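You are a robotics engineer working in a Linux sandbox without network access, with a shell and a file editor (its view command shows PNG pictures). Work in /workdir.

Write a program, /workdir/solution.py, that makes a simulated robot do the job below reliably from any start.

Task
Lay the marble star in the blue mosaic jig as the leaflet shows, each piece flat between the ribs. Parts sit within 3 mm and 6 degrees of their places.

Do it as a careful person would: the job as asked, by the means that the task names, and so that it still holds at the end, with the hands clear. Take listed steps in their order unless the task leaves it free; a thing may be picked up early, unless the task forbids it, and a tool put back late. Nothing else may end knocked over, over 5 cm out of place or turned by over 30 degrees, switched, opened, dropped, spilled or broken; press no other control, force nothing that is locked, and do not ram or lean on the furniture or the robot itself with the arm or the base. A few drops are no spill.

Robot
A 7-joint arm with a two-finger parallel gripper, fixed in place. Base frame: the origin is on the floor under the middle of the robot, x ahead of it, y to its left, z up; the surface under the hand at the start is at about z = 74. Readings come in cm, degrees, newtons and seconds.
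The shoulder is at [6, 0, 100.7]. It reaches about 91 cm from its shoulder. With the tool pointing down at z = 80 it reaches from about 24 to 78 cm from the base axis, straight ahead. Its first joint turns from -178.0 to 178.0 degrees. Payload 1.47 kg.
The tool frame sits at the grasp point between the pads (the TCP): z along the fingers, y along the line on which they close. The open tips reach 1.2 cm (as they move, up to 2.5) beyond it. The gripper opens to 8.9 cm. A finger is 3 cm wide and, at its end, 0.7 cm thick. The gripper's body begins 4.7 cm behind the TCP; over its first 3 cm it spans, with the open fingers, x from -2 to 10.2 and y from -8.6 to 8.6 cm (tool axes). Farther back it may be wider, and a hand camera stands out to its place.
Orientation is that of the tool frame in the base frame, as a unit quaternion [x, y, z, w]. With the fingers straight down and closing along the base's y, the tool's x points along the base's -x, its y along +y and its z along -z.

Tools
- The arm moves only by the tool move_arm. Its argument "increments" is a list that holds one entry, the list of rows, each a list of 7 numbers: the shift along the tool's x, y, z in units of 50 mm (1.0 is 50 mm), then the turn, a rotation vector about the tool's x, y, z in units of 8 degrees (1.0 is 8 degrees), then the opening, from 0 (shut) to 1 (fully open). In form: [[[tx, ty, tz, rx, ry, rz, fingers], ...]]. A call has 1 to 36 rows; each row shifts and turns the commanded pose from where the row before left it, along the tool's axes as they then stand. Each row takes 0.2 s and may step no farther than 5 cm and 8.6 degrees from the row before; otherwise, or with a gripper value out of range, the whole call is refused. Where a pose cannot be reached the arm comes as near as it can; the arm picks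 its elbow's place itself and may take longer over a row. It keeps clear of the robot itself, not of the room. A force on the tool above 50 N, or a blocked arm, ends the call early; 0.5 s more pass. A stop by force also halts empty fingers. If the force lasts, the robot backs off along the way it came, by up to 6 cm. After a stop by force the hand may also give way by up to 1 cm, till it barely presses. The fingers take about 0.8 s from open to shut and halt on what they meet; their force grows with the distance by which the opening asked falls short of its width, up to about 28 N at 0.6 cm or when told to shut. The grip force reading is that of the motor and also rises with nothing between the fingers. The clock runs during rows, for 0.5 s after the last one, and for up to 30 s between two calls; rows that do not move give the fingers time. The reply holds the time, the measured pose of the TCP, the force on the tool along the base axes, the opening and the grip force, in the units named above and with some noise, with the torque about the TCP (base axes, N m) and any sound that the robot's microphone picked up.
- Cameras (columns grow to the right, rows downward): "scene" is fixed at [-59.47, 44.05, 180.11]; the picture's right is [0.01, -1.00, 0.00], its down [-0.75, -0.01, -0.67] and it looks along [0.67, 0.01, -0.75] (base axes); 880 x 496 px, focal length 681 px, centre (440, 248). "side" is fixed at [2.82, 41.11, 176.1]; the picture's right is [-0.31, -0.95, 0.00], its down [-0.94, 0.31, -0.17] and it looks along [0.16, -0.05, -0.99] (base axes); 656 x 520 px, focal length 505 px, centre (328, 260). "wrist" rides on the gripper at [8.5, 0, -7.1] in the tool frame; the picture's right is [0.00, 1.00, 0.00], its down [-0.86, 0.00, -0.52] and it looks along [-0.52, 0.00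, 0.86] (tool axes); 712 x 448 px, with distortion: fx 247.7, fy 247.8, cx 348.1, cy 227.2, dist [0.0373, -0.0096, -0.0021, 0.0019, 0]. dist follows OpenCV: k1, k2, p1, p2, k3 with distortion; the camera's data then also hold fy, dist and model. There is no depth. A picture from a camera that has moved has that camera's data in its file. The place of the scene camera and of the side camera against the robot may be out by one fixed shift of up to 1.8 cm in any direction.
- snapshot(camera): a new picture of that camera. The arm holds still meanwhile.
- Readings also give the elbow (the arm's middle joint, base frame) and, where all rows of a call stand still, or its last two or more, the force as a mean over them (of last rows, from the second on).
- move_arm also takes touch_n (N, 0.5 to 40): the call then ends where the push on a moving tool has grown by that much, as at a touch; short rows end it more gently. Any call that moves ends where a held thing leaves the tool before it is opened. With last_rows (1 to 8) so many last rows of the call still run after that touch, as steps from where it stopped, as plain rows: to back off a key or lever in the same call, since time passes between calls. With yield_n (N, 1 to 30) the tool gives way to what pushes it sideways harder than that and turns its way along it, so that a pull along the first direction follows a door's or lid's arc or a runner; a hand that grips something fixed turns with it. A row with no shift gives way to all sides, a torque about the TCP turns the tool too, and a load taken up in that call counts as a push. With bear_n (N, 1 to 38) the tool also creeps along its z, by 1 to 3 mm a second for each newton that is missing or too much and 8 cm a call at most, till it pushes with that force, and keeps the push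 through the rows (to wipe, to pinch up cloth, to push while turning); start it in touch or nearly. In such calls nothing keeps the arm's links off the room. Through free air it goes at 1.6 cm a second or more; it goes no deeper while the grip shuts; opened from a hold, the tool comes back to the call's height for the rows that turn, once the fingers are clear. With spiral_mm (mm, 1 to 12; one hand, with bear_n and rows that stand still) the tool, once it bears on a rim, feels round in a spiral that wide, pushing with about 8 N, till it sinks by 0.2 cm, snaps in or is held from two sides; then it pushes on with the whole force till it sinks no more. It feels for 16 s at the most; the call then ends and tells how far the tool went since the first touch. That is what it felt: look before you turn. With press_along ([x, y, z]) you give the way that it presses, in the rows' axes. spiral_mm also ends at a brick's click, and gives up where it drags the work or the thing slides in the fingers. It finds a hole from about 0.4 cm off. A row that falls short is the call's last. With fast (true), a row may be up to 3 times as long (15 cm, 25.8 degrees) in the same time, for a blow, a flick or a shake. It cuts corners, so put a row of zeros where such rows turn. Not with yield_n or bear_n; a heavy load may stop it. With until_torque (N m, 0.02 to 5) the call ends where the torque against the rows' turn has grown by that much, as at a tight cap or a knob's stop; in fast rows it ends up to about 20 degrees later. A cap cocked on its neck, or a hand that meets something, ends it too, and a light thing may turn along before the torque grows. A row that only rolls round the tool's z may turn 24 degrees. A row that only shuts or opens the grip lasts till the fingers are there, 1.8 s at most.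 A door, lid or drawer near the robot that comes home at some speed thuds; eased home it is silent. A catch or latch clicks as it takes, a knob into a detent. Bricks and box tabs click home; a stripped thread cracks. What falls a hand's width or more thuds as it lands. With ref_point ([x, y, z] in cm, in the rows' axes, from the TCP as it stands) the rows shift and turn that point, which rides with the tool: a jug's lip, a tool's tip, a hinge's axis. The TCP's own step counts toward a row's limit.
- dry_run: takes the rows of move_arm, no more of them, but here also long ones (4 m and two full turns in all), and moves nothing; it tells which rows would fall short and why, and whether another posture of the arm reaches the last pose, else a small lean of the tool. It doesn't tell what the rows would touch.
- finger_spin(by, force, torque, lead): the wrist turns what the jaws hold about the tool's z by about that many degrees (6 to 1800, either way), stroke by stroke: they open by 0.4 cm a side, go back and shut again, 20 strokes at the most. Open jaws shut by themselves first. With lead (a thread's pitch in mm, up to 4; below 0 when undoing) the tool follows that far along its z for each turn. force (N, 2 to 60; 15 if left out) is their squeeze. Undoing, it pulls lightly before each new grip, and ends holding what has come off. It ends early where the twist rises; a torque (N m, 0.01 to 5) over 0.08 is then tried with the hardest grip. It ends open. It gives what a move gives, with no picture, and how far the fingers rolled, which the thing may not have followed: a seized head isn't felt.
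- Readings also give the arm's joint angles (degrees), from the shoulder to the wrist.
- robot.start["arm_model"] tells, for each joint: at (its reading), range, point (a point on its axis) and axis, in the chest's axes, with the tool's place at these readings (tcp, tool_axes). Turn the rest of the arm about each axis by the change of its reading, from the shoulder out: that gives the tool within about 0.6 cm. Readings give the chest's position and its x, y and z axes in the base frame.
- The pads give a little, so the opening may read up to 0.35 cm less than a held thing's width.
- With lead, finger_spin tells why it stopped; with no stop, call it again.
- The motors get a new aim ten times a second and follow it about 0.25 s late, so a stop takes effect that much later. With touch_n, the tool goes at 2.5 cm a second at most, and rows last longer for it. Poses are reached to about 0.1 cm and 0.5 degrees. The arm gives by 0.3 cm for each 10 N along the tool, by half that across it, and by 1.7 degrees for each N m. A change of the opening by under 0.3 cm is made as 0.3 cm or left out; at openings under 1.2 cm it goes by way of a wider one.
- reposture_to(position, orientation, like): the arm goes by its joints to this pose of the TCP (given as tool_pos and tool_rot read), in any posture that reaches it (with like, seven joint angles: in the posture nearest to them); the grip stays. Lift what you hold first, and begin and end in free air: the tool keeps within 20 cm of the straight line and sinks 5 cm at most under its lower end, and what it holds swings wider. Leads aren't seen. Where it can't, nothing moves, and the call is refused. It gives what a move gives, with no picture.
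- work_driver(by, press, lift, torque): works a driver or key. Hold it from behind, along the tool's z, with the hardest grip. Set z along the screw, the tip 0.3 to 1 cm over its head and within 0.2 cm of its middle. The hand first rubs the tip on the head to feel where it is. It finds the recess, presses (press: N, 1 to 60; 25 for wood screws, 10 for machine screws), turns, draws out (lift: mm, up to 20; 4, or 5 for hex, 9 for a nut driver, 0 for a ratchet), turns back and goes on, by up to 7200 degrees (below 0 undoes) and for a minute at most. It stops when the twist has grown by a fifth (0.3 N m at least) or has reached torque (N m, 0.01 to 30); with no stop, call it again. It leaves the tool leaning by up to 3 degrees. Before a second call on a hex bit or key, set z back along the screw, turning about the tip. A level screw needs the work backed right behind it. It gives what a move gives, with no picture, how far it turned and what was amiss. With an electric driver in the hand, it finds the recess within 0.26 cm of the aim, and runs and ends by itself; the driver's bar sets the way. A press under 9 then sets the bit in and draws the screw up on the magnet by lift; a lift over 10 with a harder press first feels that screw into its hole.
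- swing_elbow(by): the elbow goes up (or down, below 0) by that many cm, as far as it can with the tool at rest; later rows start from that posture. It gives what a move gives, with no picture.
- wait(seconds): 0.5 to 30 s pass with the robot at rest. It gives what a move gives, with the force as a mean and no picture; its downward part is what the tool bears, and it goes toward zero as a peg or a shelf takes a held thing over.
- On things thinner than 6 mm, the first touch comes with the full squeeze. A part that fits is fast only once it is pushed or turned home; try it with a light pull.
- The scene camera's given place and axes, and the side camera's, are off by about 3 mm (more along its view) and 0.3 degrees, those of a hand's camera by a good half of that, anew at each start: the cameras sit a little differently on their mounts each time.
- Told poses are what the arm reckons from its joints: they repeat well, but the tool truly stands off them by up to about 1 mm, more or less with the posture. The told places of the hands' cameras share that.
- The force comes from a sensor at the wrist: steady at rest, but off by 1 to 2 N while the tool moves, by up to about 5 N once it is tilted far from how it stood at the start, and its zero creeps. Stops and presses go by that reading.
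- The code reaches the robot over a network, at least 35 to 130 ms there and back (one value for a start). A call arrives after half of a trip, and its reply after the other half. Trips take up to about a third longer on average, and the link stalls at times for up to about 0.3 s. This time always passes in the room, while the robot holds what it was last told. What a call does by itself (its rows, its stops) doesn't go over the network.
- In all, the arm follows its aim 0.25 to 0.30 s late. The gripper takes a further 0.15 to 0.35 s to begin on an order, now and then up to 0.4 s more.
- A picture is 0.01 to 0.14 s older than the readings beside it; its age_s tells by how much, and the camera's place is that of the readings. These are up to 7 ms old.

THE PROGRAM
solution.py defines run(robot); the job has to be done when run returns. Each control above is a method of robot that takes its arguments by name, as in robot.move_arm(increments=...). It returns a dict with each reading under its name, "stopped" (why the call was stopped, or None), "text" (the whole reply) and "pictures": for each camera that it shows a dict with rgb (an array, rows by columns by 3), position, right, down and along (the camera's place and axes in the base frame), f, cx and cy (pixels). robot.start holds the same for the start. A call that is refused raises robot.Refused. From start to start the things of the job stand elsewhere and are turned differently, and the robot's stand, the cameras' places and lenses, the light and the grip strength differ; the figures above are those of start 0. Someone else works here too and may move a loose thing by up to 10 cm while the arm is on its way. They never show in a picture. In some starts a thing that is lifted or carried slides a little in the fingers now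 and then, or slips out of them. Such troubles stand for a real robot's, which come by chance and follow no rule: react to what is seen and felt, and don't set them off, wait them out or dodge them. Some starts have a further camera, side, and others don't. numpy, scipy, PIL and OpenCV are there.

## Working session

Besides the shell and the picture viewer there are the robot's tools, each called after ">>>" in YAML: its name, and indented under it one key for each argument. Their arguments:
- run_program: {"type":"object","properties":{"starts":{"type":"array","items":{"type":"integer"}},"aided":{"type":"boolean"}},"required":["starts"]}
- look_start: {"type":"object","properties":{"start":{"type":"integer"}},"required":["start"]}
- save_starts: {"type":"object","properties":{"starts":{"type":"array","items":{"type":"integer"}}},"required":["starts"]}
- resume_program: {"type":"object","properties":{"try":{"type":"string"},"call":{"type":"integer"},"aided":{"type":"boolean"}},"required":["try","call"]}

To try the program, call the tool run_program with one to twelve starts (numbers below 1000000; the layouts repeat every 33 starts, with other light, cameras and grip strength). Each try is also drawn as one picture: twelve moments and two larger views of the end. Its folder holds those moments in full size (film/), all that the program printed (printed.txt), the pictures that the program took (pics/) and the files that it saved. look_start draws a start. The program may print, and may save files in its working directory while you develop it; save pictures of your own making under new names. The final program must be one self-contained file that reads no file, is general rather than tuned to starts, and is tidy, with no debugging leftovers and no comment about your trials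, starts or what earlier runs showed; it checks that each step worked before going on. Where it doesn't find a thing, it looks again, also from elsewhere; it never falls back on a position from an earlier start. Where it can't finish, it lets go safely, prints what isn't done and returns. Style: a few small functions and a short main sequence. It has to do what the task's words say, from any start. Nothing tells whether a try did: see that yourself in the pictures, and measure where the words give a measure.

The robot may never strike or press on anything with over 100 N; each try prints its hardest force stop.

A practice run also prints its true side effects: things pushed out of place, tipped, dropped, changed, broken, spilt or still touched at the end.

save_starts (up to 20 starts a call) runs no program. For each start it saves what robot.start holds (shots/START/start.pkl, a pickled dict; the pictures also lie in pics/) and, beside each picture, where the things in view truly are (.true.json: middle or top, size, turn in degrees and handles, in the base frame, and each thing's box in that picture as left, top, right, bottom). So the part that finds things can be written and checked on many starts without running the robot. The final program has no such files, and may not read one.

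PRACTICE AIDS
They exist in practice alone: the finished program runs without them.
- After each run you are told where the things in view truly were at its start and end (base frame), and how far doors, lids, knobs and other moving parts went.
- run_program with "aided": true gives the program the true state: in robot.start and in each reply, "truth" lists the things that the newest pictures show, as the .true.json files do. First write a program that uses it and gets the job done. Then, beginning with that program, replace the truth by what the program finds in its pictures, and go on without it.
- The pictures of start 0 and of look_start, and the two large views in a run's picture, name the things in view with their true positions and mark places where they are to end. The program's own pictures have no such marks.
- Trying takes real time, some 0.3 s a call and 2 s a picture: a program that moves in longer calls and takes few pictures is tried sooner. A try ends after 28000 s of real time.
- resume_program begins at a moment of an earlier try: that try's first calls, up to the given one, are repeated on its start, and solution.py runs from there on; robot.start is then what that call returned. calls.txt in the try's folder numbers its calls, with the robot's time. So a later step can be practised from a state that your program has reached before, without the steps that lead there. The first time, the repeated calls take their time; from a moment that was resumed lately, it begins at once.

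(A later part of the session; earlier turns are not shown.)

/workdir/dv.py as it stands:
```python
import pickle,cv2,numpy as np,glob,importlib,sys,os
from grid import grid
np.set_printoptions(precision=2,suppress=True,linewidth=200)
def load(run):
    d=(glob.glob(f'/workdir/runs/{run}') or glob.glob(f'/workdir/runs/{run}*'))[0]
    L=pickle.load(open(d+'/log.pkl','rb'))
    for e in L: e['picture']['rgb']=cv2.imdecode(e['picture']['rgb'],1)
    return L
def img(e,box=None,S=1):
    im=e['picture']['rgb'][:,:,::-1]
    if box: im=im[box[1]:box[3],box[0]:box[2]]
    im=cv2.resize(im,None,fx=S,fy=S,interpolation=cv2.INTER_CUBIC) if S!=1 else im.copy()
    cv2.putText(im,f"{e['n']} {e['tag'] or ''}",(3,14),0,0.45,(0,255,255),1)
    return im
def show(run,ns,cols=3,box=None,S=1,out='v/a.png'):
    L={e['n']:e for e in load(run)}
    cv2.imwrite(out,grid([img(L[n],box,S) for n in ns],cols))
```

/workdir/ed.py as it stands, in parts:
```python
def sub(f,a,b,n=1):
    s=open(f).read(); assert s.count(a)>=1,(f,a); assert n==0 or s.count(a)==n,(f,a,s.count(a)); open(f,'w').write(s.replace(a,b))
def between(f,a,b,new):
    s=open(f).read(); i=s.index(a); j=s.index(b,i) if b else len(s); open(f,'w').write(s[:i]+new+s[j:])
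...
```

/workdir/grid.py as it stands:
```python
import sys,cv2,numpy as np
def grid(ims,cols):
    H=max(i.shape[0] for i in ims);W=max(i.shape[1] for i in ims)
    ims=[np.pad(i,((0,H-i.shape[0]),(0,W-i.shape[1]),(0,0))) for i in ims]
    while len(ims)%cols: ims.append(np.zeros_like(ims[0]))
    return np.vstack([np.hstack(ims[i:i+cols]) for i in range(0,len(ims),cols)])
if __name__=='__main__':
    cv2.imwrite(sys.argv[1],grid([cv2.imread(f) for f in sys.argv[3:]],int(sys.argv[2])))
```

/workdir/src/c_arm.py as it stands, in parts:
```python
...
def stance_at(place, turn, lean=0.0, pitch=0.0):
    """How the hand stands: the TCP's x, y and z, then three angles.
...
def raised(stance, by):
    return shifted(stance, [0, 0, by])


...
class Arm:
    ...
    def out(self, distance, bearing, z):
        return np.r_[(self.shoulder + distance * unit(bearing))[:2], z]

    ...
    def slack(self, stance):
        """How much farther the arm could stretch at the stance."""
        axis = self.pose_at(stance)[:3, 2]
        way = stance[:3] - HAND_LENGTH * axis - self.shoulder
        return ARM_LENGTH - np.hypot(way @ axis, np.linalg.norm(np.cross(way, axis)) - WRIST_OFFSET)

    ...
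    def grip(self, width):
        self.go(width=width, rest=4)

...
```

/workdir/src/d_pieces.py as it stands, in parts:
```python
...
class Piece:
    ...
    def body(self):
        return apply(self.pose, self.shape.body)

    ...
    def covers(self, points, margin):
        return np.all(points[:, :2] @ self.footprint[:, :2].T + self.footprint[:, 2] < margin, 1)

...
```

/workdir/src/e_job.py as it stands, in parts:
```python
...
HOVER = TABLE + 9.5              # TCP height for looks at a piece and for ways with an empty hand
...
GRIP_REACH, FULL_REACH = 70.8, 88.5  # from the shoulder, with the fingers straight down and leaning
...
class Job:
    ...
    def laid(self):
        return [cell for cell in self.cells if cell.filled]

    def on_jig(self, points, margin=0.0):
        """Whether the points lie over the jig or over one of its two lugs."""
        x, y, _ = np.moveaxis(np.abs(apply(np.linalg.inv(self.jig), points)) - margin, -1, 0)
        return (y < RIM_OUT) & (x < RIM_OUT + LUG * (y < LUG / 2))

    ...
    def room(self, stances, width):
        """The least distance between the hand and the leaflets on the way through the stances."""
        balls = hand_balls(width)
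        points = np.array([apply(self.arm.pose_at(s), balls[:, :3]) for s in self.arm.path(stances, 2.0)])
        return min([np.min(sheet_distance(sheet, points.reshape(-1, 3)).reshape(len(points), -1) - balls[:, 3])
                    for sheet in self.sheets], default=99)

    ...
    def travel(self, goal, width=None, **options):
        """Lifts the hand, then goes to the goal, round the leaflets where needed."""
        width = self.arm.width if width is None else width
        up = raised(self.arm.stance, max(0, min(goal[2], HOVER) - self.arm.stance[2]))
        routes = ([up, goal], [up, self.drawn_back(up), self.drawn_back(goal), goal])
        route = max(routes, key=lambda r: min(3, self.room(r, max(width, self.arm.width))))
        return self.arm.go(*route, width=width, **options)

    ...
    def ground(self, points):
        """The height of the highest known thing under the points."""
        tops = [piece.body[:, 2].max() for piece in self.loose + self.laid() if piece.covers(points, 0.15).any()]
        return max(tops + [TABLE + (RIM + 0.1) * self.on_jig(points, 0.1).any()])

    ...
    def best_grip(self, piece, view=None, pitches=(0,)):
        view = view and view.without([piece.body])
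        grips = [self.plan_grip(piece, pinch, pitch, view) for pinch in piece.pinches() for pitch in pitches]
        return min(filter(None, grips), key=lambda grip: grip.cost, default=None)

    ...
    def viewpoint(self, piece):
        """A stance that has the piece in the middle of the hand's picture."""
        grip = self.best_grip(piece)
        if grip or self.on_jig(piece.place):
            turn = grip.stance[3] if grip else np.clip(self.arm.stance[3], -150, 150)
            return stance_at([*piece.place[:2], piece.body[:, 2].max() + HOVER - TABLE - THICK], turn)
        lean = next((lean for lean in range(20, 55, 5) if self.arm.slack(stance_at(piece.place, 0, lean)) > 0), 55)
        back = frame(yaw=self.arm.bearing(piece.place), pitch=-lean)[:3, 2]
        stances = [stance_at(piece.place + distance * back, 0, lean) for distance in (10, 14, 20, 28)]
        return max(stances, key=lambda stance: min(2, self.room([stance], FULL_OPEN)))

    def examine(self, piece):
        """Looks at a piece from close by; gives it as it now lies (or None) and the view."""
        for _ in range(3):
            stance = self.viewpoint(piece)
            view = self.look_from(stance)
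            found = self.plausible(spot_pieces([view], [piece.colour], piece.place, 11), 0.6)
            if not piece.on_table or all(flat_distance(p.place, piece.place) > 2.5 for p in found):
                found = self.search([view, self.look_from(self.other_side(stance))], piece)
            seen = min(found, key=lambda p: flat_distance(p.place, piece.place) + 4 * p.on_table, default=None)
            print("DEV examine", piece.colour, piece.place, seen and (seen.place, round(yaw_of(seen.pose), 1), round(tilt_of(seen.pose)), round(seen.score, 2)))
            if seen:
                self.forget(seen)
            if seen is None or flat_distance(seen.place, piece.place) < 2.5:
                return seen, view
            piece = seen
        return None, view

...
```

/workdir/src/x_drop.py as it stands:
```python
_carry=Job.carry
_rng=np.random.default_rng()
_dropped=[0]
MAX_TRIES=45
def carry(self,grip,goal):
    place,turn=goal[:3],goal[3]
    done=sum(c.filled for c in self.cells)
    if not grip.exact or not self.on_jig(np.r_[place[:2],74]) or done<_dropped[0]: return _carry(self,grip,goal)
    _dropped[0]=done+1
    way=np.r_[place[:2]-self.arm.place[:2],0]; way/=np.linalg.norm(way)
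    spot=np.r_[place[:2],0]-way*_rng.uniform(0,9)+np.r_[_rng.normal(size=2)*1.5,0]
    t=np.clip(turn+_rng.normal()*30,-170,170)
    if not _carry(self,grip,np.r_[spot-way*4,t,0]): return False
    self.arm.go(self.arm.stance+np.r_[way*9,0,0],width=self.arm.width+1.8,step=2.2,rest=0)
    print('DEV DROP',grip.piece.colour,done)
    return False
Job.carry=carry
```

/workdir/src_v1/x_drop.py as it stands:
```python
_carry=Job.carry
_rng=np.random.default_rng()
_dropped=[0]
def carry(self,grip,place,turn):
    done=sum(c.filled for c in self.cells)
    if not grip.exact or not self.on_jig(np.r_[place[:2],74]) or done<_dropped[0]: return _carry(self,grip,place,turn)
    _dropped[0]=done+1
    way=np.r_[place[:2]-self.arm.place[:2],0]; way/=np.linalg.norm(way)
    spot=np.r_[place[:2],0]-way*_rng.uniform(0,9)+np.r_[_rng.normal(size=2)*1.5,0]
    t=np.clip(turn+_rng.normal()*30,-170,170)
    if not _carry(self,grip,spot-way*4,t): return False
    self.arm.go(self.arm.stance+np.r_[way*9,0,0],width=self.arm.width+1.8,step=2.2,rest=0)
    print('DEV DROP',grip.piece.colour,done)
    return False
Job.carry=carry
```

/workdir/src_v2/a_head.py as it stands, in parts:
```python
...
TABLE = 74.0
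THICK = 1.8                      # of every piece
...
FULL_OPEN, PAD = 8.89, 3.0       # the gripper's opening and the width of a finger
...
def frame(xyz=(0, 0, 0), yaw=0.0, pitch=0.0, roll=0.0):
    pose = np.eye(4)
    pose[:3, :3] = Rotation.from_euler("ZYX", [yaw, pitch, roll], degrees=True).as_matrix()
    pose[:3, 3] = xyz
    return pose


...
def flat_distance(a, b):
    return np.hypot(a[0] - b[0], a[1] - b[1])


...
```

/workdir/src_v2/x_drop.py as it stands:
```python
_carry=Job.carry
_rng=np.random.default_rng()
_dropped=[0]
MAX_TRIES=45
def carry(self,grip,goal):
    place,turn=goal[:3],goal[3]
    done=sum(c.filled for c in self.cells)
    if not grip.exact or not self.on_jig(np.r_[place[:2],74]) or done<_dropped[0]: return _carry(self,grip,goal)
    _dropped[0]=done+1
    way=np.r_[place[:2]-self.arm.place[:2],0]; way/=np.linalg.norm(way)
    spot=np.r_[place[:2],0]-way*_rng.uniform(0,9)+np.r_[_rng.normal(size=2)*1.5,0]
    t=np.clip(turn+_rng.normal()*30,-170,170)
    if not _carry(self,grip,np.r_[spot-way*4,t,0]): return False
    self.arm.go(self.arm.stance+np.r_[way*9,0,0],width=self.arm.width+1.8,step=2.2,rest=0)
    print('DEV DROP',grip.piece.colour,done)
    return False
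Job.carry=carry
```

>>> run_program:
  starts: [66,94,102,103,104,101,113,118,123,128]
  aided: true

```text
start 66: the program ran to its end; ended at 567 s after 316 calls; force stops 0; side effects: none; picture: runs/022_start66/film.png
truly, at the start (base frame, cm): green marble diamond middle [11.3, 40.3, 74.9], turned 146.0 degrees; red marble diamond middle [16.5, 58.8, 74.9], turned 132.0 degrees; green marble diamond middle [40.2, 33.0, 74.9], turned 51.0 degrees; red marble diamond middle [49.6, 45.4, 74.9], turned 125.0 degrees; green marble diamond middle [46.7, 38.6, 74.9], turned 134.0 degrees; red marble diamond middle [28.2, 24.1, 74.9], turned 49.0 degrees; green marble diamond middle [26.0, 32.5, 74.9], turned -156.0 degrees; red marble diamond middle [15.2, 28.6, 74.9], turned 147.0 degrees; white marble triangle middle [12.4, 51.6, 74.9], turned -176.0 degrees; white marble triangle middle [33.3, 19.3, 74.9], turned 147.0 degrees; white marble triangle middle [35.2, 62.3, 74.9], turned 36.0 degrees; white marble triangle middle [64.1, 44.9, 74.9], turned 80.0 degrees; black marble square middle [-0.2, 55.0, 74.9], turned 154.0 degrees; black marble square middle [42.0, 22.1, 74.9], turned 120.0 degrees; black marble square middle [26.9, 59.5, 74.9], turned 105.0 degrees; black marble square middle [54.5, 30.6, 74.9], turned -56.0 degrees
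truly, at the end (base frame, cm): green marble diamond middle [34.4, 50.5, 75.7], turned 68.0 degrees; red marble diamond middle [30.5, 50.7, 75.7], turned 113.0 degrees; green marble diamond middle [30.5, 41.3, 75.7], turned 67.0 degrees; red marble diamond middle [34.4, 41.4, 75.7], turned 113.0 degrees; green marble diamond middle [27.9, 47.8, 75.7], turned 158.0 degrees; red marble diamond middle [37.1, 47.7, 75.7], turned 23.0 degrees; green marble diamond middle [37.1, 44.0, 75.7], turned 158.0 degrees; red marble diamond middle [27.9, 44.0, 75.7], turned -158.0 degrees; white marble triangle middle [27.3, 51.0, 75.7], turned 135.0 degrees; white marble triangle middle [27.2, 40.7, 75.7], turned -135.0 degrees; white marble triangle middle [37.7, 51.2, 75.7], turned 45.0 degrees; white marble triangle middle [37.6, 40.6, 75.7], turned -45.0 degrees; black marble square middle [32.5, 55.1, 75.7], turned 135.0 degrees; black marble square middle [41.7, 45.9, 75.7], turned 134.0 degrees; black marble square middle [23.2, 45.9, 75.7], turned 135.0 degrees; black marble square middle [32.4, 36.7, 75.7], turned -44.0 degrees

start 94: the program ran to its end; ended at 583 s after 326 calls; force stops 0; side effects: none; picture: runs/022_start94/film.png
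truly, at the start (base frame, cm): green marble diamond middle [10.6, 43.8, 74.9], turned 45.0 degrees; red marble diamond middle [22.2, 56.9, 74.9], turned 39.0 degrees; green marble diamond middle [45.0, 54.2, 74.9], turned 147.0 degrees; red marble diamond middle [31.3, 67.7, 74.9], turned -48.0 degrees; green marble diamond middle [52.3, 42.9, 74.9], turned 50.0 degrees; red marble diamond middle [37.6, 30.1, 74.9], turned -5.0 degrees; green marble diamond middle [28.5, 24.4, 74.9], turned -172.0 degrees; red marble diamond middle [18.2, 36.3, 74.9], turned -78.0 degrees; white marble triangle middle [7.1, 60.3, 74.9], turned 77.0 degrees; white marble triangle middle [36.3, 17.7, 74.9], turned -141.0 degrees; white marble triangle middle [24.8, 74.6, 74.9], turned -145.0 degrees; white marble triangle middle [50.0, 31.0, 74.9], turned -50.0 degrees; black marble square middle [3.4, 50.6, 74.9], turned -85.0 degrees; black marble square middle [46.3, 20.3, 74.9], turned -44.0 degrees; black marble square middle [16.3, 62.8, 74.9], turned 69.0 degrees; black marble square middle [64.2, 38.0, 74.9], turned -161.0 degrees
truly, at the end (base frame, cm): green marble diamond middle [30.5, 41.2, 75.7], turned 67.0 degrees; red marble diamond middle [37.1, 47.8, 75.7], turned 23.0 degrees; green marble diamond middle [27.9, 47.8, 75.7], turned 158.0 degrees; red marble diamond middle [34.5, 41.3, 75.7], turned -68.0 degrees; green marble diamond middle [34.4, 50.5, 75.7], turned 67.0 degrees; red marble diamond middle [27.9, 44.0, 75.7], turned 23.0 degrees; green marble diamond middle [37.1, 44.0, 75.7], turned 157.0 degrees; red marble diamond middle [30.5, 50.5, 75.7], turned -67.0 degrees; white marble triangle middle [37.7, 51.1, 75.7], turned 44.0 degrees; white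 marble triangle middle [27.3, 40.7, 75.7], turned -135.0 degrees; white marble triangle middle [27.3, 51.1, 75.7], turned 134.0 degrees; white marble triangle middle [37.7, 40.7, 75.7], turned -44.0 degrees; black marble square middle [32.5, 55.1, 75.7], turned -134.0 degrees; black marble square middle [41.6, 45.9, 75.7], turned -45.0 degrees; black marble square middle [32.4, 36.7, 75.7], turned 46.0 degrees; black marble square middle [23.3, 45.9, 75.7], turned -135.0 degrees

start 102: the program ran to its end; ended at 581 s after 336 calls; force stops 0; side effects: none; picture: runs/022_start102/film.png
truly, at the start (base frame, cm): green marble diamond middle [41.4, 16.8, 74.9], turned -52.0 degrees; red marble diamond middle [50.9, 16.9, 74.9], turned 99.0 degrees; green marble diamond middle [62.0, -17.4, 74.9], turned -112.0 degrees; red marble diamond middle [63.0, 15.8, 74.9], turned -135.0 degrees; green marble diamond middle [62.9, -3.8, 74.9], turned -113.0 degrees; red marble diamond middle [31.9, -15.5, 74.9], turned 2.0 degrees; green marble diamond middle [36.9, -7.3, 74.9], turned 36.0 degrees; red marble diamond middle [30.6, 8.4, 74.9], turned 164.0 degrees; white marble triangle middle [43.6, 27.5, 74.9], turned 128.0 degrees; white marble triangle middle [30.0, -22.5, 74.9], turned -111.0 degrees; white marble triangle middle [75.3, 23.7, 74.9], turned -127.0 degrees; white marble triangle middle [51.8, -16.5, 74.9], turned -10.0 degrees; black marble square middle [32.0, 26.5, 74.9], turned -89.0 degrees; black marble square middle [39.3, -27.4, 74.9], turned -100.0 degrees; black marble square middle [54.3, 28.4, 74.9], turned 94.0 degrees; black marble square middle [62.2, -27.0, 74.9], turned 90.0 degrees
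truly, at the end (base frame, cm): green marble diamond middle [48.5, 4.1, 75.7], turned -68.0 degrees; red marble diamond middle [48.5, -5.0, 75.7], turned 68.0 degrees; green marble diamond middle [52.3, -5.0, 75.7], turned -67.0 degrees; red marble diamond middle [52.2, 4.1, 75.7], turned -112.0 degrees; green marble diamond middle [45.9, -2.4, 75.7], turned -157.0 degrees; red marble diamond middle [55.0, -2.3, 75.7], turned -22.0 degrees; green marble diamond middle [55.0, 1.5, 75.7], turned 22.0 degrees; red marble diamond middle [45.7, 1.5, 75.7], turned 157.0 degrees; white marble triangle middle [50.5, 6.9, 75.7], turned 90.0 degrees; white marble triangle middle [50.4, -7.8, 75.7], turned -90.0 degrees; white marble triangle middle [43.0, -0.5, 75.7], turned 180.0 degrees; white marble triangle middle [57.8, -0.6, 75.7], turned -1.0 degrees; black marble square middle [57.0, 5.9, 75.7], turned -90.0 degrees; black marble square middle [57.0, -7.1, 75.7], turned -90.0 degrees; black marble square middle [43.9, 5.9, 75.7], turned 90.0 degrees; black marble square middle [44.0, -7.1, 75.7], turned 90.0 degrees

start 103: the program ran to its end; ended at 609 s after 333 calls; force stops 0; side effects: none; picture: runs/022_start103/film.png
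truly, at the start (base frame, cm): green marble diamond middle [12.3, 49.6, 74.9], turned 54.0 degrees; red marble diamond middle [20.0, 54.4, 74.9], turned 141.0 degrees; green marble diamond middle [40.7, 34.1, 74.9], turned 36.0 degrees; red marble diamond middle [30.6, 61.2, 74.9], turned 58.0 degrees; green marble diamond middle [53.5, 47.7, 74.9], turned -50.0 degrees; red marble diamond middle [33.4, 24.9, 74.9], turned 60.0 degrees; green marble diamond middle [24.0, 27.4, 74.9], turned 59.0 degrees; red marble diamond middle [19.4, 41.2, 74.9], turned 145.0 degrees; white marble triangle middle [9.7, 57.6, 74.9], turned -26.0 degrees; white marble triangle middle [39.1, 16.0, 74.9], turned -153.0 degrees; white marble triangle middle [23.5, 72.2, 74.9], turned -94.0 degrees; white marble triangle middle [51.8, 29.2, 74.9], turned -53.0 degrees; black marble square middle [1.6, 50.9, 74.9], turned -42.0 degrees; black marble square middle [44.6, 23.5, 74.9], turned -129.0 degrees; black marble square middle [15.1, 65.2, 74.9], turned 14.0 degrees; black marble square middle [59.1, 38.0, 74.9], turned 13.0 degrees
truly, at the end (base frame, cm): green marble diamond middle [37.1, 44.0, 75.7], turned -23.0 degrees; red marble diamond middle [34.3, 41.2, 75.7], turned 112.0 degrees; green marble diamond middle [34.3, 50.6, 75.7], turned 67.0 degrees; red marble diamond middle [27.8, 44.0, 75.7], turned 23.0 degrees; green marble diamond middle [27.8, 47.8, 75.7], turned -22.0 degrees; red marble diamond middle [37.2, 47.8, 75.7], turned 23.0 degrees; green marble diamond middle [30.5, 41.2, 75.7], turned 68.0 degrees; red marble diamond middle [30.5, 50.6, 75.7], turned 112.0 degrees; white marble triangle middle [27.3, 40.6, 75.7], turned -135.0 degrees; white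 marble triangle middle [27.2, 51.1, 75.7], turned 135.0 degrees; white marble triangle middle [37.7, 51.1, 75.7], turned 45.0 degrees; white marble triangle middle [37.7, 40.7, 75.7], turned -45.0 degrees; black marble square middle [23.2, 45.8, 75.7], turned -45.0 degrees; black marble square middle [41.7, 45.9, 75.7], turned -134.0 degrees; black marble square middle [32.5, 36.6, 75.7], turned -45.0 degrees; black marble square middle [32.5, 55.1, 75.7], turned 45.0 degrees

start 104: the program ran to its end; ended at 598 s after 328 calls; force stops 0; side effects: none; picture: runs/022_start104/film.png
truly, at the start (base frame, cm): green marble diamond middle [10.6, 45.6, 74.9], turned 49.0 degrees; red marble diamond middle [19.3, 55.0, 74.9], turned 45.0 degrees; green marble diamond middle [41.5, 32.9, 74.9], turned -138.0 degrees; red marble diamond middle [26.5, 65.9, 74.9], turned -109.0 degrees; green marble diamond middle [53.3, 48.1, 74.9], turned -45.0 degrees; red marble diamond middle [32.8, 26.4, 74.9], turned 46.0 degrees; green marble diamond middle [23.4, 29.5, 74.9], turned -15.0 degrees; red marble diamond middle [14.2, 37.0, 74.9], turned -72.0 degrees; white marble triangle middle [6.7, 60.4, 74.9], turned -137.0 degrees; white marble triangle middle [34.9, 14.8, 74.9], turned -142.0 degrees; white marble triangle middle [22.3, 74.1, 74.9], turned -1.0 degrees; white marble triangle middle [48.4, 29.0, 74.9], turned -5.0 degrees; black marble square middle [3.1, 48.6, 74.9], turned 18.0 degrees; black marble square middle [43.0, 21.0, 74.9], turned 140.0 degrees; black marble square middle [15.9, 62.0, 74.9], turned -42.0 degrees; black marble square middle [55.8, 36.2, 74.9], turned 53.0 degrees
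truly, at the end (base frame, cm): green marble diamond middle [30.5, 41.3, 75.7], turned 68.0 degrees; red marble diamond middle [37.2, 47.8, 75.7], turned 23.0 degrees; green marble diamond middle [34.5, 50.5, 75.7], turned -112.0 degrees; red marble diamond middle [34.4, 41.2, 75.7], turned -67.0 degrees; green marble diamond middle [27.9, 47.8, 75.7], turned -22.0 degrees; red marble diamond middle [27.9, 44.0, 75.7], turned 23.0 degrees; green marble diamond middle [37.1, 43.9, 75.7], turned -22.0 degrees; red marble diamond middle [30.6, 50.4, 75.7], turned -68.0 degrees; white marble triangle middle [27.2, 40.7, 75.7], turned -136.0 degrees; white marble triangle middle [27.2, 51.1, 75.7], turned 135.0 degrees; white marble triangle middle [37.6, 40.6, 75.7], turned -45.0 degrees; white marble triangle middle [37.6, 51.2, 75.7], turned 45.0 degrees; black marble square middle [32.4, 55.1, 75.7], turned -45.0 degrees; black marble square middle [32.5, 36.7, 75.7], turned 134.0 degrees; black marble square middle [23.2, 45.9, 75.7], turned -45.0 degrees; black marble square middle [41.8, 45.9, 75.7], turned 45.0 degrees

start 101: the program ran to its end; ended at 610 s after 329 calls; force stops 0; side effects: none; picture: runs/022_start101/film.png
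truly, at the start (base frame, cm): green marble diamond middle [11.3, 44.8, 74.9], turned -64.0 degrees; red marble diamond middle [23.0, 50.8, 74.9], turned 76.0 degrees; green marble diamond middle [47.0, 32.1, 74.9], turned 41.0 degrees; red marble diamond middle [35.4, 66.1, 74.9], turned 43.0 degrees; green marble diamond middle [59.3, 41.9, 74.9], turned 103.0 degrees; red marble diamond middle [39.5, 28.0, 74.9], turned 133.0 degrees; green marble diamond middle [29.3, 28.3, 74.9], turned -65.0 degrees; red marble diamond middle [22.2, 39.2, 74.9], turned 134.0 degrees; white marble triangle middle [12.1, 58.2, 74.9], turned -63.0 degrees; white marble triangle middle [45.4, 16.4, 74.9], turned 153.0 degrees; white marble triangle middle [30.6, 72.2, 74.9], turned -39.0 degrees; white marble triangle middle [52.9, 37.7, 74.9], turned 49.0 degrees; black marble square middle [5.5, 52.3, 74.9], turned 38.0 degrees; black marble square middle [52.7, 23.7, 74.9], turned -93.0 degrees; black marble square middle [21.0, 60.9, 74.9], turned -122.0 degrees; black marble square middle [66.0, 35.6, 74.9], turned -34.0 degrees
truly, at the end (base frame, cm): green marble diamond middle [44.2, 44.0, 75.7], turned -23.0 degrees; red marble diamond middle [44.1, 47.8, 75.7], turned 23.0 degrees; green marble diamond middle [41.4, 50.5, 75.7], turned 67.0 degrees; red marble diamond middle [34.9, 43.9, 75.7], turned 22.0 degrees; green marble diamond middle [37.6, 41.2, 75.7], turned 68.0 degrees; red marble diamond middle [41.5, 41.3, 75.7], turned 113.0 degrees; green marble diamond middle [34.9, 47.7, 75.7], turned -22.0 degrees; red marble diamond middle [37.7, 50.5, 75.7], turned 112.0 degrees; white marble triangle middle [34.4, 51.2, 75.7], turned 135.0 degrees; white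 marble triangle middle [34.4, 40.6, 75.7], turned -135.0 degrees; white marble triangle middle [44.8, 40.7, 75.7], turned -45.0 degrees; white marble triangle middle [44.7, 51.2, 75.7], turned 45.0 degrees; black marble square middle [39.5, 36.7, 75.7], turned -44.0 degrees; black marble square middle [39.6, 55.0, 75.7], turned -45.0 degrees; black marble square middle [30.3, 45.9, 75.7], turned -135.0 degrees; black marble square middle [48.7, 45.9, 75.7], turned -44.0 degrees

start 113: the program ran to its end; ended at 590 s after 319 calls; force stops 0; side effects: none; picture: runs/022_start113/film.png
truly, at the start (base frame, cm): green marble diamond middle [38.7, 35.4, 74.9], turned -9.0 degrees; red marble diamond middle [65.2, 46.4, 74.9], turned -179.0 degrees; green marble diamond middle [48.1, 5.8, 74.9], turned -35.0 degrees; red marble diamond middle [69.3, 15.7, 74.9], turned 87.0 degrees; green marble diamond middle [59.5, 3.4, 74.9], turned 2.0 degrees; red marble diamond middle [56.8, 35.2, 74.9], turned 165.0 degrees; green marble diamond middle [37.4, 14.3, 74.9], turned -60.0 degrees; red marble diamond middle [41.9, 26.6, 74.9], turned -68.0 degrees; white marble triangle middle [47.0, 39.0, 74.9], turned 4.0 degrees; white marble triangle middle [36.2, 2.3, 74.9], turned -83.0 degrees; white marble triangle middle [67.5, 36.1, 74.9], turned -178.0 degrees; white marble triangle middle [60.3, -3.2, 74.9], turned -64.0 degrees; black marble square middle [35.6, 43.0, 74.9], turned 87.0 degrees; black marble square middle [42.7, -5.0, 74.9], turned -101.0 degrees; black marble square middle [55.1, 43.8, 74.9], turned -159.0 degrees; black marble square middle [73.8, -6.1, 74.9], turned 165.0 degrees
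truly, at the end (base frame, cm): green marble diamond middle [50.9, 17.7, 75.7], turned 22.0 degrees; red marble diamond middle [60.0, 17.7, 75.7], turned 158.0 degrees; green marble diamond middle [57.3, 14.9, 75.7], turned -68.0 degrees; red marble diamond middle [53.6, 15.0, 75.7], turned 68.0 degrees; green marble diamond middle [60.0, 21.4, 75.7], turned 22.0 degrees; red marble diamond middle [50.8, 21.4, 75.7], turned 158.0 degrees; green marble diamond middle [53.5, 24.1, 75.7], turned -67.0 degrees; red marble diamond middle [57.3, 24.2, 75.7], turned -113.0 degrees; white marble triangle middle [62.8, 19.6, 75.7], turned 0.0 degrees; white marble triangle middle [55.4, 26.8, 75.7], turned 90.0 degrees; white marble triangle middle [48.0, 19.5, 75.7], turned 180.0 degrees; white marble triangle middle [55.4, 12.1, 75.7], turned -90.0 degrees; black marble square middle [48.9, 26.0, 75.7], turned 90.0 degrees; black marble square middle [61.9, 13.0, 75.7], turned -90.0 degrees; black marble square middle [48.8, 12.9, 75.7], turned 180.0 degrees; black marble square middle [61.9, 26.0, 75.7], turned -179.0 degrees

start 118: the program ran to its end; ended at 551 s after 303 calls; force stops 0; side effects: none; picture: runs/022_start118/film.png
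truly, at the start (base frame, cm): green marble diamond middle [26.5, 9.9, 74.9], turned 68.0 degrees; red marble diamond middle [45.8, 21.6, 74.9], turned 1.0 degrees; green marble diamond middle [47.1, -11.8, 74.9], turned 17.0 degrees; red marble diamond middle [60.9, 21.2, 74.9], turned -11.0 degrees; green marble diamond middle [61.1, -9.6, 74.9], turned -44.0 degrees; red marble diamond middle [34.5, -11.4, 74.9], turned -174.0 degrees; green marble diamond middle [34.4, -4.1, 74.9], turned 166.0 degrees; red marble diamond middle [36.3, 8.3, 74.9], turned -28.0 degrees; white marble triangle middle [34.6, 20.6, 74.9], turned 95.0 degrees; white marble triangle middle [31.6, -20.6, 74.9], turned -156.0 degrees; white marble triangle middle [62.6, 12.2, 74.9], turned -60.0 degrees; white marble triangle middle [48.3, -22.5, 74.9], turned -50.0 degrees; black marble square middle [32.0, 28.5, 74.9], turned 104.0 degrees; black marble square middle [39.1, -21.1, 74.9], turned -80.0 degrees; black marble square middle [47.4, 29.4, 74.9], turned 46.0 degrees; black marble square middle [60.9, -20.0, 74.9], turned -101.0 degrees
truly, at the end (base frame, cm): green marble diamond middle [48.5, 9.1, 75.7], turned 112.0 degrees; red marble diamond middle [55.0, 2.7, 75.7], turned -22.0 degrees; green marble diamond middle [45.8, 2.6, 75.7], turned 23.0 degrees; red marble diamond middle [48.5, -0.2, 75.7], turned -112.0 degrees; green marble diamond middle [52.4, -0.1, 75.7], turned -68.0 degrees; red marble diamond middle [52.3, 9.1, 75.7], turned -113.0 degrees; green marble diamond middle [55.0, 6.4, 75.7], turned -158.0 degrees; red marble diamond middle [45.7, 6.4, 75.7], turned -23.0 degrees; white marble triangle middle [50.4, 11.9, 75.7], turned 90.0 degrees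; white marble triangle middle [43.0, 4.6, 75.7], turned 180.0 degrees; white marble triangle middle [57.8, 4.5, 75.7], turned 0.0 degrees; white marble triangle middle [50.4, -2.9, 75.7], turned -90.0 degrees; black marble square middle [57.0, 11.1, 75.7], turned 90.0 degrees; black marble square middle [43.9, 11.1, 75.7], turned 0.0 degrees; black marble square middle [43.9, -2.1, 75.7], turned 0.0 degrees; black marble square middle [56.8, -2.0, 75.7], turned -90.0 degrees

start 123: the program ran to its end; ended at 588 s after 321 calls; force stops 0; side effects: none; picture: runs/022_start123/film.png
truly, at the start (base frame, cm): green marble diamond middle [41.0, 20.2, 74.9], turned 82.0 degrees; red marble diamond middle [49.2, 23.7, 74.9], turned -104.0 degrees; green marble diamond middle [45.9, -11.5, 74.9], turned 0.0 degrees; red marble diamond middle [52.9, 34.4, 74.9], turned -30.0 degrees; green marble diamond middle [62.1, -8.3, 74.9], turned -174.0 degrees; red marble diamond middle [32.7, -14.4, 74.9], turned 175.0 degrees; green marble diamond middle [31.7, 0.8, 74.9], turned -45.0 degrees; red marble diamond middle [31.4, 11.2, 74.9], turned 5.0 degrees; white marble triangle middle [63.1, 14.5, 74.9], turned 80.0 degrees; white marble triangle middle [32.3, -20.6, 74.9], turned 77.0 degrees; white marble triangle middle [62.6, 25.2, 74.9], turned 124.0 degrees; white marble triangle middle [53.2, -22.2, 74.9], turned -178.0 degrees; black marble square middle [30.6, 19.6, 74.9], turned -63.0 degrees; black marble square middle [44.2, -18.5, 74.9], turned -75.0 degrees; black marble square middle [34.9, 34.0, 74.9], turned 135.0 degrees; black marble square middle [61.2, -16.0, 74.9], turned -4.0 degrees
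truly, at the end (base frame, cm): green marble diamond middle [48.5, 9.1, 75.7], turned 113.0 degrees; red marble diamond middle [52.3, 9.1, 75.7], turned -112.0 degrees; green marble diamond middle [55.0, 6.4, 75.7], turned 22.0 degrees; red marble diamond middle [45.8, 6.4, 75.7], turned -22.0 degrees; green marble diamond middle [45.9, 2.6, 75.7], turned -157.0 degrees; red marble diamond middle [48.4, -0.3, 75.7], turned -112.0 degrees; green marble diamond middle [52.3, 0.0, 75.7], turned -67.0 degrees; red marble diamond middle [55.0, 2.7, 75.7], turned -23.0 degrees; white marble triangle middle [50.5, 11.9, 75.7], turned 90.0 degrees; white marble triangle middle [57.7, 4.5, 75.7], turned 0.0 degrees; white marble triangle middle [43.0, 4.4, 75.7], turned 179.0 degrees; white marble triangle middle [50.4, -2.9, 75.7], turned -90.0 degrees; black marble square middle [57.0, -2.0, 75.7], turned -90.0 degrees; black marble square middle [43.9, 11.0, 75.7], turned 0.0 degrees; black marble square middle [57.0, 10.9, 75.7], turned 90.0 degrees; black marble square middle [43.8, -2.0, 75.7], turned 0.0 degrees

start 128: the program ran to its end; ended at 562 s after 319 calls; force stops 0; side effects: none; picture: runs/022_start128/film.png
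truly, at the start (base frame, cm): green marble diamond middle [19.1, 39.4, 74.9], turned 40.0 degrees; red marble diamond middle [27.5, 51.0, 74.9], turned 66.0 degrees; green marble diamond middle [44.8, 26.2, 74.9], turned -110.0 degrees; red marble diamond middle [40.9, 57.6, 74.9], turned -161.0 degrees; green marble diamond middle [58.3, 40.9, 74.9], turned -80.0 degrees; red marble diamond middle [37.2, 15.4, 74.9], turned 46.0 degrees; green marble diamond middle [31.9, 22.8, 74.9], turned 118.0 degrees; red marble diamond middle [21.9, 29.7, 74.9], turned -65.0 degrees; white marble triangle middle [10.9, 48.5, 74.9], turned -150.0 degrees; white marble triangle middle [42.5, 7.2, 74.9], turned -27.0 degrees; white marble triangle middle [32.4, 64.0, 74.9], turned 172.0 degrees; white marble triangle middle [58.2, 26.0, 74.9], turned -21.0 degrees; black marble square middle [7.6, 39.5, 74.9], turned -65.0 degrees; black marble square middle [49.4, 13.9, 74.9], turned -137.0 degrees; black marble square middle [22.8, 56.7, 74.9], turned -46.0 degrees; black marble square middle [68.8, 38.0, 74.9], turned 39.0 degrees
truly, at the end (base frame, cm): green marble diamond middle [44.2, 36.9, 75.7], turned -22.0 degrees; red marble diamond middle [44.2, 40.8, 75.7], turned 22.0 degrees; green marble diamond middle [41.4, 43.4, 75.7], turned -112.0 degrees; red marble diamond middle [34.9, 36.9, 75.7], turned -157.0 degrees; green marble diamond middle [37.6, 34.2, 75.7], turned -113.0 degrees; red marble diamond middle [41.5, 34.2, 75.7], turned 113.0 degrees; green marble diamond middle [34.9, 40.7, 75.7], turned 158.0 degrees; red marble diamond middle [37.6, 43.4, 75.7], turned -68.0 degrees; white marble triangle middle [34.3, 33.6, 75.7], turned -135.0 degrees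; white marble triangle middle [44.8, 44.1, 75.7], turned 45.0 degrees; white marble triangle middle [34.4, 44.0, 75.7], turned 135.0 degrees; white marble triangle middle [44.7, 33.6, 75.7], turned -45.0 degrees; black marble square middle [39.5, 48.1, 75.7], turned -135.0 degrees; black marble square middle [39.5, 29.6, 75.7], turned -136.0 degrees; black marble square middle [30.4, 38.9, 75.7], turned -45.0 degrees; black marble square middle [48.8, 38.8, 75.7], turned 45.0 degrees
```

```bash
cd /workdir && for d in runs/022_* runs/020_start{67,72,77,88,89,97,96,84}; do echo "$d: pitched $(grep -cE 'DEV plan \(.*array\(\[[^]]*,\s+[1-5]0\.\s*\]\), array' $d/out.txt) rake $(grep -c 'DEV rake' $d/out.txt) takefail $(grep -c 'take failed' $d/out.txt) putback $(grep -c putback $d/out.txt) slips $(grep -c 'left the tool' $d/moves.txt) none $(grep -cE 'examine.*None' $d/out.txt) surveys $(grep -c 'DEV survey' $d/out.txt) short $(grep -cE 'out of reach|blocked' $d/moves.txt) maxF $(grep -oE 'F\[[^]]*\]' $d/moves.txt | tr -d 'F[],' | awk '{m=sqrt($1*$1+$2*$2+$3*$3); if(m>x)x=m} END{printf "%.1f",x}')"; done; grep -hE 'out of reach|blocked' runs/022_*/moves.txt runs/020_start{67,72,77,88,89,97,96,84}/moves.txt | cut -c1-260 | awk '{print}' | head -12; sed -i 's/np.r_\[spot-way\*4,t,0\]/stance_at(spot-way*4,t)/; s/self.arm.stance+np.r_\[way\*9,0,0\]/shifted(self.arm.stance,way*9)/' src/x_drop.py
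```

```text
runs/022_start101: pitched 2 rake 0 takefail 1 putback 3 slips 0 none 0 surveys 1 short 0 maxF 3.9
runs/022_start102: pitched 0 rake 0 takefail 1 putback 2 slips 0 none 1 surveys 2 short 1 maxF 6.7
runs/022_start103: pitched 1 rake 0 takefail 0 putback 4 slips 0 none 0 surveys 1 short 0 maxF 4.0
runs/022_start104: pitched 1 rake 0 takefail 1 putback 1 slips 0 none 0 surveys 1 short 0 maxF 3.3
runs/022_start113: pitched 1 rake 0 takefail 1 putback 2 slips 0 none 0 surveys 1 short 0 maxF 3.0
runs/022_start118: pitched 0 rake 0 takefail 0 putback 1 slips 0 none 0 surveys 1 short 0 maxF 5.6
runs/022_start123: pitched 0 rake 1 takefail 0 putback 0 slips 0 none 2 surveys 1 short 0 maxF 3.8
runs/022_start128: pitched 0 rake 0 takefail 1 putback 2 slips 0 none 0 surveys 1 short 1 maxF 3.3
runs/022_start66: pitched 1 rake 0 takefail 0 putback 2 slips 0 none 0 surveys 1 short 0 maxF 3.6
runs/022_start94: pitched 1 rake 0 takefail 1 putback 2 slips 1 none 0 surveys 1 short 1 maxF 4.2
runs/020_start67: pitched 2 rake 0 takefail 1 putback 2 slips 0 none 0 surveys 1 short 0 maxF 3.2
runs/020_start72: pitched 3 rake 0 takefail 1 putback 3 slips 0 none 0 surveys 2 short 0 maxF 3.0
runs/020_start77: pitched 2 rake 0 takefail 1 putback 2 slips 0 none 0 surveys 1 short 0 maxF 2.8
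runs/020_start88: pitched 4 rake 1 takefail 0 putback 5 slips 4 none 0 surveys 1 short 1 maxF 5.7
runs/020_start89: pitched 3 rake 2 takefail 1 putback 2 slips 0 none 0 surveys 1 short 0 maxF 3.7
runs/020_start97: pitched 2 rake 0 takefail 0 putback 2 slips 0 none 0 surveys 1 short 0 maxF 3.0
runs/020_start96: pitched 2 rake 0 takefail 0 putback 3 slips 0 none 0 surveys 1 short 0 maxF 3.4
runs/020_start84: pitched 1 rake 0 takefail 0 putback 3 slips 0 none 0 surveys 1 short 0 maxF 2.4
225 examine/travel 387.0 [74.35, 22.62, 83.43] w8.88 g0.1 F[0.2, 0.0, 0.0] [ 21  73 -14  24  14  84  30]  ['out of reach, approached as far as the arm can: row 14 (row 14: the arm is stretched; short by 1.5 cm and 1.0 degrees)']
257 examine/travel 452.7 [67.48, 37.58, 83.4] w8.83 g0.1 F[-0.1, 0.1, 0.0] [ 35  73 -15  25  14  83 166]  ['out of reach, approached as far as the arm can: row 16 (row 16: the arm is stretched; short by 1.2 cm and 3.0 degrees)']
156 take/travel 274.9 [31.22, 67.55, 83.53] w4.43 g0.1 F[0.3, 0.1, 0.1] [ 68  74   6  21  -6  84 -40]  ['out of reach, approached as far as the arm can: row 1 (row 1: the arm is stretched; short by 0.5 cm and 0.0 degrees)']
55 take/travel 98.2 [61.13, 46.18, 83.29] w4.4 g0.1 F[-0.1, 0.0, -0.2] [42 71 -9 28  8 82 46]  ['out of reach, approached as far as the arm can: row 1 (row 1: the arm is stretched; short by 0.6 cm and 0.0 degrees)']
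```

```bash
cd /workdir && for d in runs/022_start{101,102,104,113,128,94} runs/020_start{67,72,77,89}; do echo $d; grep -B3 -A2 'take failed' $d/out.txt | grep -E "examine|grip |failed" | sed 's/DEV //; s/array//g; s/  */ /g' | cut -c1-110 | tr '\n' '|'; echo; done; grep -B3 -A3 -E "DEV rake|examine.*None" runs/022_start123/out.txt | sed 's/DEV //; s/array//g; s/  */ /g' | cut -c1-130
```

```text
runs/022_start101
[39] examine green [59.16 42. 75.8 ] (([59.19, 42.02, 75.8 ]), 103.0, 0, 0.96)|[43] grip 2.64 0.1 [0.0, 0.0, -0.1] depth 0.81|[43] take failed 0.81|[49] examine green [59.19 42.02 75.8 ] (([63.18, 45.38, 75.8 ]), 100.9, 0, 0.74)|[51] examine green [63.18 45.38 75.8 ] (([63.15, 45.38, 75.8 ]), 101.5, 0, 1.0)|
runs/022_start102
[199] examine white [ 29.84 -22.57 75.8 ] (([ 29.95, -22.48, 75.8 ]), -111.0, 0, 0.83)|[202] grip 2.52 0.0 [0.3, -0.1, 0.2] depth 0.87|[202] take failed 0.87|[209] examine white [ 29.95 -22.48 75.8 ] (([ 33.6 , -17.12, 75.8 ]), -113.3, 0, 0.8)|[211] examine white [ 33.6 -17.12 75.8 ] (([ 33.58, -17.15, 75.8 ]), -113.5, 0, 0.88)|
runs/022_start104
[70] examine green [10.52 45.67 75.8 ] (([10.63, 45.64, 75.8 ]), 48.8, 0, 0.83)|[73] grip 2.64 0.1 [-0.2, 0.0, 0.1] depth 1.14|[73] take failed 1.14|[79] examine green [10.63 45.64 75.8 ] (([ 9.97, 53.78, 75.8 ]), 48.7, 0, 0.74)|[81] examine green [ 9.97 53.78 75.8 ] (([10.05, 53.88, 75.8 ]), 47.8, 0, 0.97)|
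runs/022_start113
[192] examine white [46.9 39.07 75.8 ] (([47.04, 38.89, 75.8 ]), 4.3, 0, 0.65)|[195] grip 2.52 0.1 [0.9, -0.4, -0.5] depth 0.93|[195] take failed 0.93|[202] examine white [47.04 38.89 75.8 ] (([39.14, 37.22, 75.8 ]), 6.3, 0, 0.69)|[206] examine white [39.14 37.22 75.8 ] (([39.28, 37.13, 75.8 ]), 6.0, 0, 0.63)|
runs/022_start128
[54] examine green [31.81 22.78 75.8 ] (([31.82, 22.76, 75.8 ]), 118.7, 0, 0.97)|[57] grip 2.59 0.1 [-0.2, 0.1, 0.2] depth 1.14|[57] take failed 1.14|[63] examine green [31.82 22.76 75.8 ] (([27.5 , 26.33, 75.8 ]), 114.7, 0, 0.86)|[65] examine green [27.5 26.33 75.8 ] (([27.47, 26.33, 75.8 ]), 114.0, 0, 0.99)|
runs/022_start94
[129] examine red [18.17 36.32 75.8 ] (([18.18, 36.29, 75.8 ]), 102.0, 0, 0.94)|[132] grip 2.59 0.0 [0.3, 0.1, 0.2] depth 0.87|[132] take failed 0.87|[138] examine red [18.18 36.29 75.8 ] (([15.13, 43.34, 75.8 ]), 100.9, 0, 0.83)|[140] examine red [15.13 43.34 75.8 ] (([15.13, 43.37, 75.8 ]), 100.0, 0, 0.91)|
runs/020_start67
[26] examine green [27.41 56.19 75.8 ] (([27.45, 56.13, 75.8 ]), 114.7, 0, 0.91)|[29] grip 2.65 0.0 [-0.1, 0.2, 0.5] depth 1.13|[29] take failed 1.13|[35] examine green [27.45 56.13 75.8 ] (([29.63, 61.55, 75.8 ]), 117.2, 0, 0.88)|[37] examine green [29.63 61.55 75.8 ] (([29.59, 61.6 , 75.8 ]), 116.7, 0, 0.98)|
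runs/020_start72
[165] examine white [29.79 68.06 75.8 ] (([29.8 , 67.99, 75.8 ]), -135.5, 0, 0.96)|[168] grip 3.36 0.0 [0.2, 0.0, 0.1] depth 1.13|[168] take failed 1.13|[174] examine white [29.8 67.99 75.8 ] (([36.8 , 71.71, 75.8 ]), -138.3, 0, 0.82)|[176] examine white [36.8 71.71 75.8 ] (([36.8, 71.7, 75.8]), -138.6, 0, 0.85)|
runs/020_start77
[135] examine red [70.01 26.35 75.8 ] (([69.98, 26.18, 75.8 ]), 103.3, 0, 0.81)|[138] grip 2.65 0.2 [0.2, -0.6, 0.2] depth 0.82|[138] take failed 0.82|[144] examine red [69.98 26.18 75.8 ] (([72.35, 33.37, 75.8 ]), 100.2, 0, 0.91)|[146] examine red [72.35 33.37 75.8 ] (([72.41, 33.26, 75.8 ]), 101.1, 0, 0.84)|
runs/020_start89
[71] examine green [ 79.91 -20.85 75.8 ] (([ 79.74, -20.79, 75.8 ]), 80.5, 0, 1.02)|[74] grip 2.11 0.0 [0.2, 0.2, 0.2] depth 1.46|[74] take failed 1.46|[80] examine green [ 79.74 -20.79 75.8 ] (([ 87.51, -22.24, 75.8 ]), 74.2, 0, 0.83)|[82] examine green [ 87.51 -22.24 75.8 ] (([ 87.57, -22.32, 75.8 ]), 73.5, 0, 1.01)|
[156] feel red -0.012
[158] examine red [52.73 34.58 75.8 ] (([52.81, 34.43, 75.8 ]), 150.2, 0, 0.77)
[158] plan None
[158] rake [51.02 39. 77.53 70.44 0. 10. ] [ 2.55 -6.52 -0. ] 2.0 16.09381868518575 14.234739502928463
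[165] examine red [54.89 29.17 75.8 ] (([54.38, 29.85, 75.8 ]), 7.1, 0, 0.72)
[165] plan (157.5, ([132.92, 0. , 0. ]), ([-0., 0.]), 0.85, 0.13, True)
[168] grip 3.4 21.7 [0.0, -0.2, 0.4] depth 0.8
--
[286] sight [ 0.01 -0. 0.03] tilt 0.2 [ nan 0.77 nan 0.85]
[288] lower [0.02 0.03 0.01] None
[292] feel black -0.005
[296] examine black [ 47.59 -29.23 75.8 ] None
[300] examine black [ 44.21 -29.11 75.8 ] None
[302] examine black [30.46 19.66 75.8 ] (([30.61, 19.67, 75.8 ]), 26.5, 0, 0.88)
[302] plan (90.0, ([77.86, 0. , 0. ]), ([0., 0.]), 0.85, 0.29, True)
[305] grip 4.99 21.6 [0.0, -0.3, 0.4] depth 0.82
```

```bash
cd /workdir && grep -E "DEV (survey|sheets)" runs/022_start123/out.txt | sed "s/\.0//g; s/, 76//g; s/'//g" | cut -c1-700; python -c "
from dv import *
show('022_start123/',[158],1)"
```

```text
[19] DEV sheets [array([70. , 10.2,  1.8]), array([ 69. , -53.7,  -2.2])]
[19] DEV survey [(w, 63, 25, 0.9), (g, 46, -11, 0.88), (r, 31, 11, 0.86), (w, 63, 15, 0.85), (g, 32, 1, 0.84), (w, 32, -21, 0.84), (w, 53, -22, 0.83), (b, 61, -16, 0.81), (b, 35, 34, 0.81), (b, 44, -19, 0.8), (r, 49, 24, 0.73), (g, 62, -8, 0.71), (g, 41, 20, 0.68), (r, 33, -14, 0.63), (r, 53, 35, 0.62), (g, 35, -30, 0.44), (b, 48, -29, 0.37), (b, 44, -29, 0.35), (b, 30, 20, 0.33), (b, 24, 6, 0.3), (w, 56, 37, 0.23), (w, 48, 36, 0.22)]
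```

View /workdir/v/a.png

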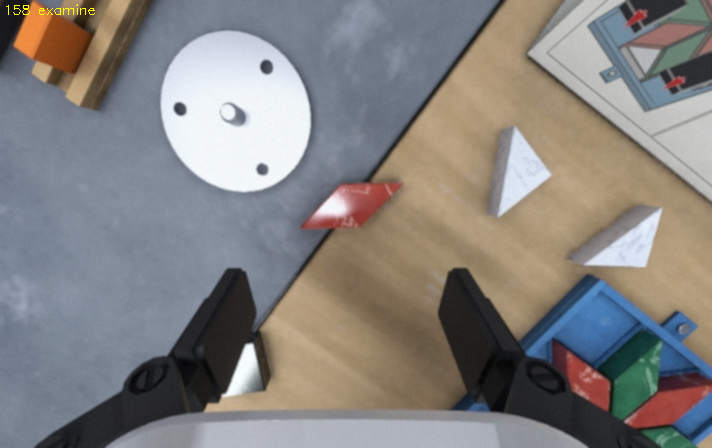

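```bash
cd /workdir && cat > e8.py <<'EOF'
from ed import *
sub(E,'''        tops = [piece.body[:, 2].max() for piece in self.loose + self.laid() if piece.covers(points, 0.15).any()]
''','''        known = self.laid() + [piece for piece in self.loose if piece.score > 0.45]
        tops = [piece.body[:, 2].max() for piece in known if piece.covers(points, 0.15).any()]
''')
between(E,'''        grip = self.best_grip(piece)
        if grip or self.on_jig''','    def examine(self','''        arm, grip = self.arm, self.best_grip(piece)
        bearing = arm.bearing(piece.place)
        if grip or self.on_jig(piece.place):
            distance = min(flat_distance(piece.place, arm.shoulder), GRIP_REACH - 1)
            turn = grip.stance[3] if grip else np.clip(arm.stance[3], -150, 150)
            return stance_at(arm.out(distance, bearing, piece.body[:, 2].max() + HOVER - TABLE - THICK), turn)
        lean = next((lean for lean in range(20, 55, 5) if arm.slack(stance_at(piece.place, 0, lean)) > 0), 55)
        back = frame(yaw=bearing, pitch=-lean)[:3, 2]
        stances = [stance_at(piece.place + distance * back, 0, lean) for distance in (10, 14, 20, 28)]
        return max(stances, key=lambda stance: min(2, self.room([stance], FULL_OPEN)))

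''')
sub(E,'''        up = raised(self.arm.stance, max(0, min(goal[2], HOVER) - self.arm.stance[2]))
''','''        up = raised(self.arm.stance, max(0, min(goal[2], HOVER) - self.arm.stance[2]))
''')
EOF
python e8.py; ./build.sh src/z_dev.py src/x_drop.py; python -c "import solution"; cat rep2.py | head -30
```

```text
import sys,glob,re
for pat in sys.argv[1:]:
  for d in sorted(glob.glob(f'runs/{pat}*'),key=lambda d:(d[:8],len(d),d)):
    T=open(d+'/out.txt').read().splitlines(); print('==',d[5:]); s=''
    for l in T:
        w=l.replace('DEV ','').split(); k=w[1]
        if k=='DROP': print(s); s=f'{w[0]} {w[2]}:'
        elif k=='examine': s+=' e-' if 'None' in l else ' e'+(lambda n:f'{n[5]-75.8:.1f}/{n[7]:.0f}' if n[5]>75.81 else '')([float(x) for x in re.findall(r'-?\d+\.?\d*',l.split(']',1)[1])])
        elif k=='plan': s+=' NOGRIP' if 'None' in l else '' if 'True' in l else ' p'+l.split(',')[-3].strip()
        elif k=='take': s+=' FAIL'
        elif k=='feel': s+=' ok' if abs(float(w[-1]))<.12 else f' f{w[-1]}'
        elif k in('survey','rake','putback'): s+=' '+{'survey':'SURVEY','rake':'rake','putback':'pb'}[k]+'!'*('True' in l)
        elif k in('Stopped:','Not','The'): s+=' | '+l
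        s=s[:260]
    print(s.replace(' ok ok ok',' ok3'))
```

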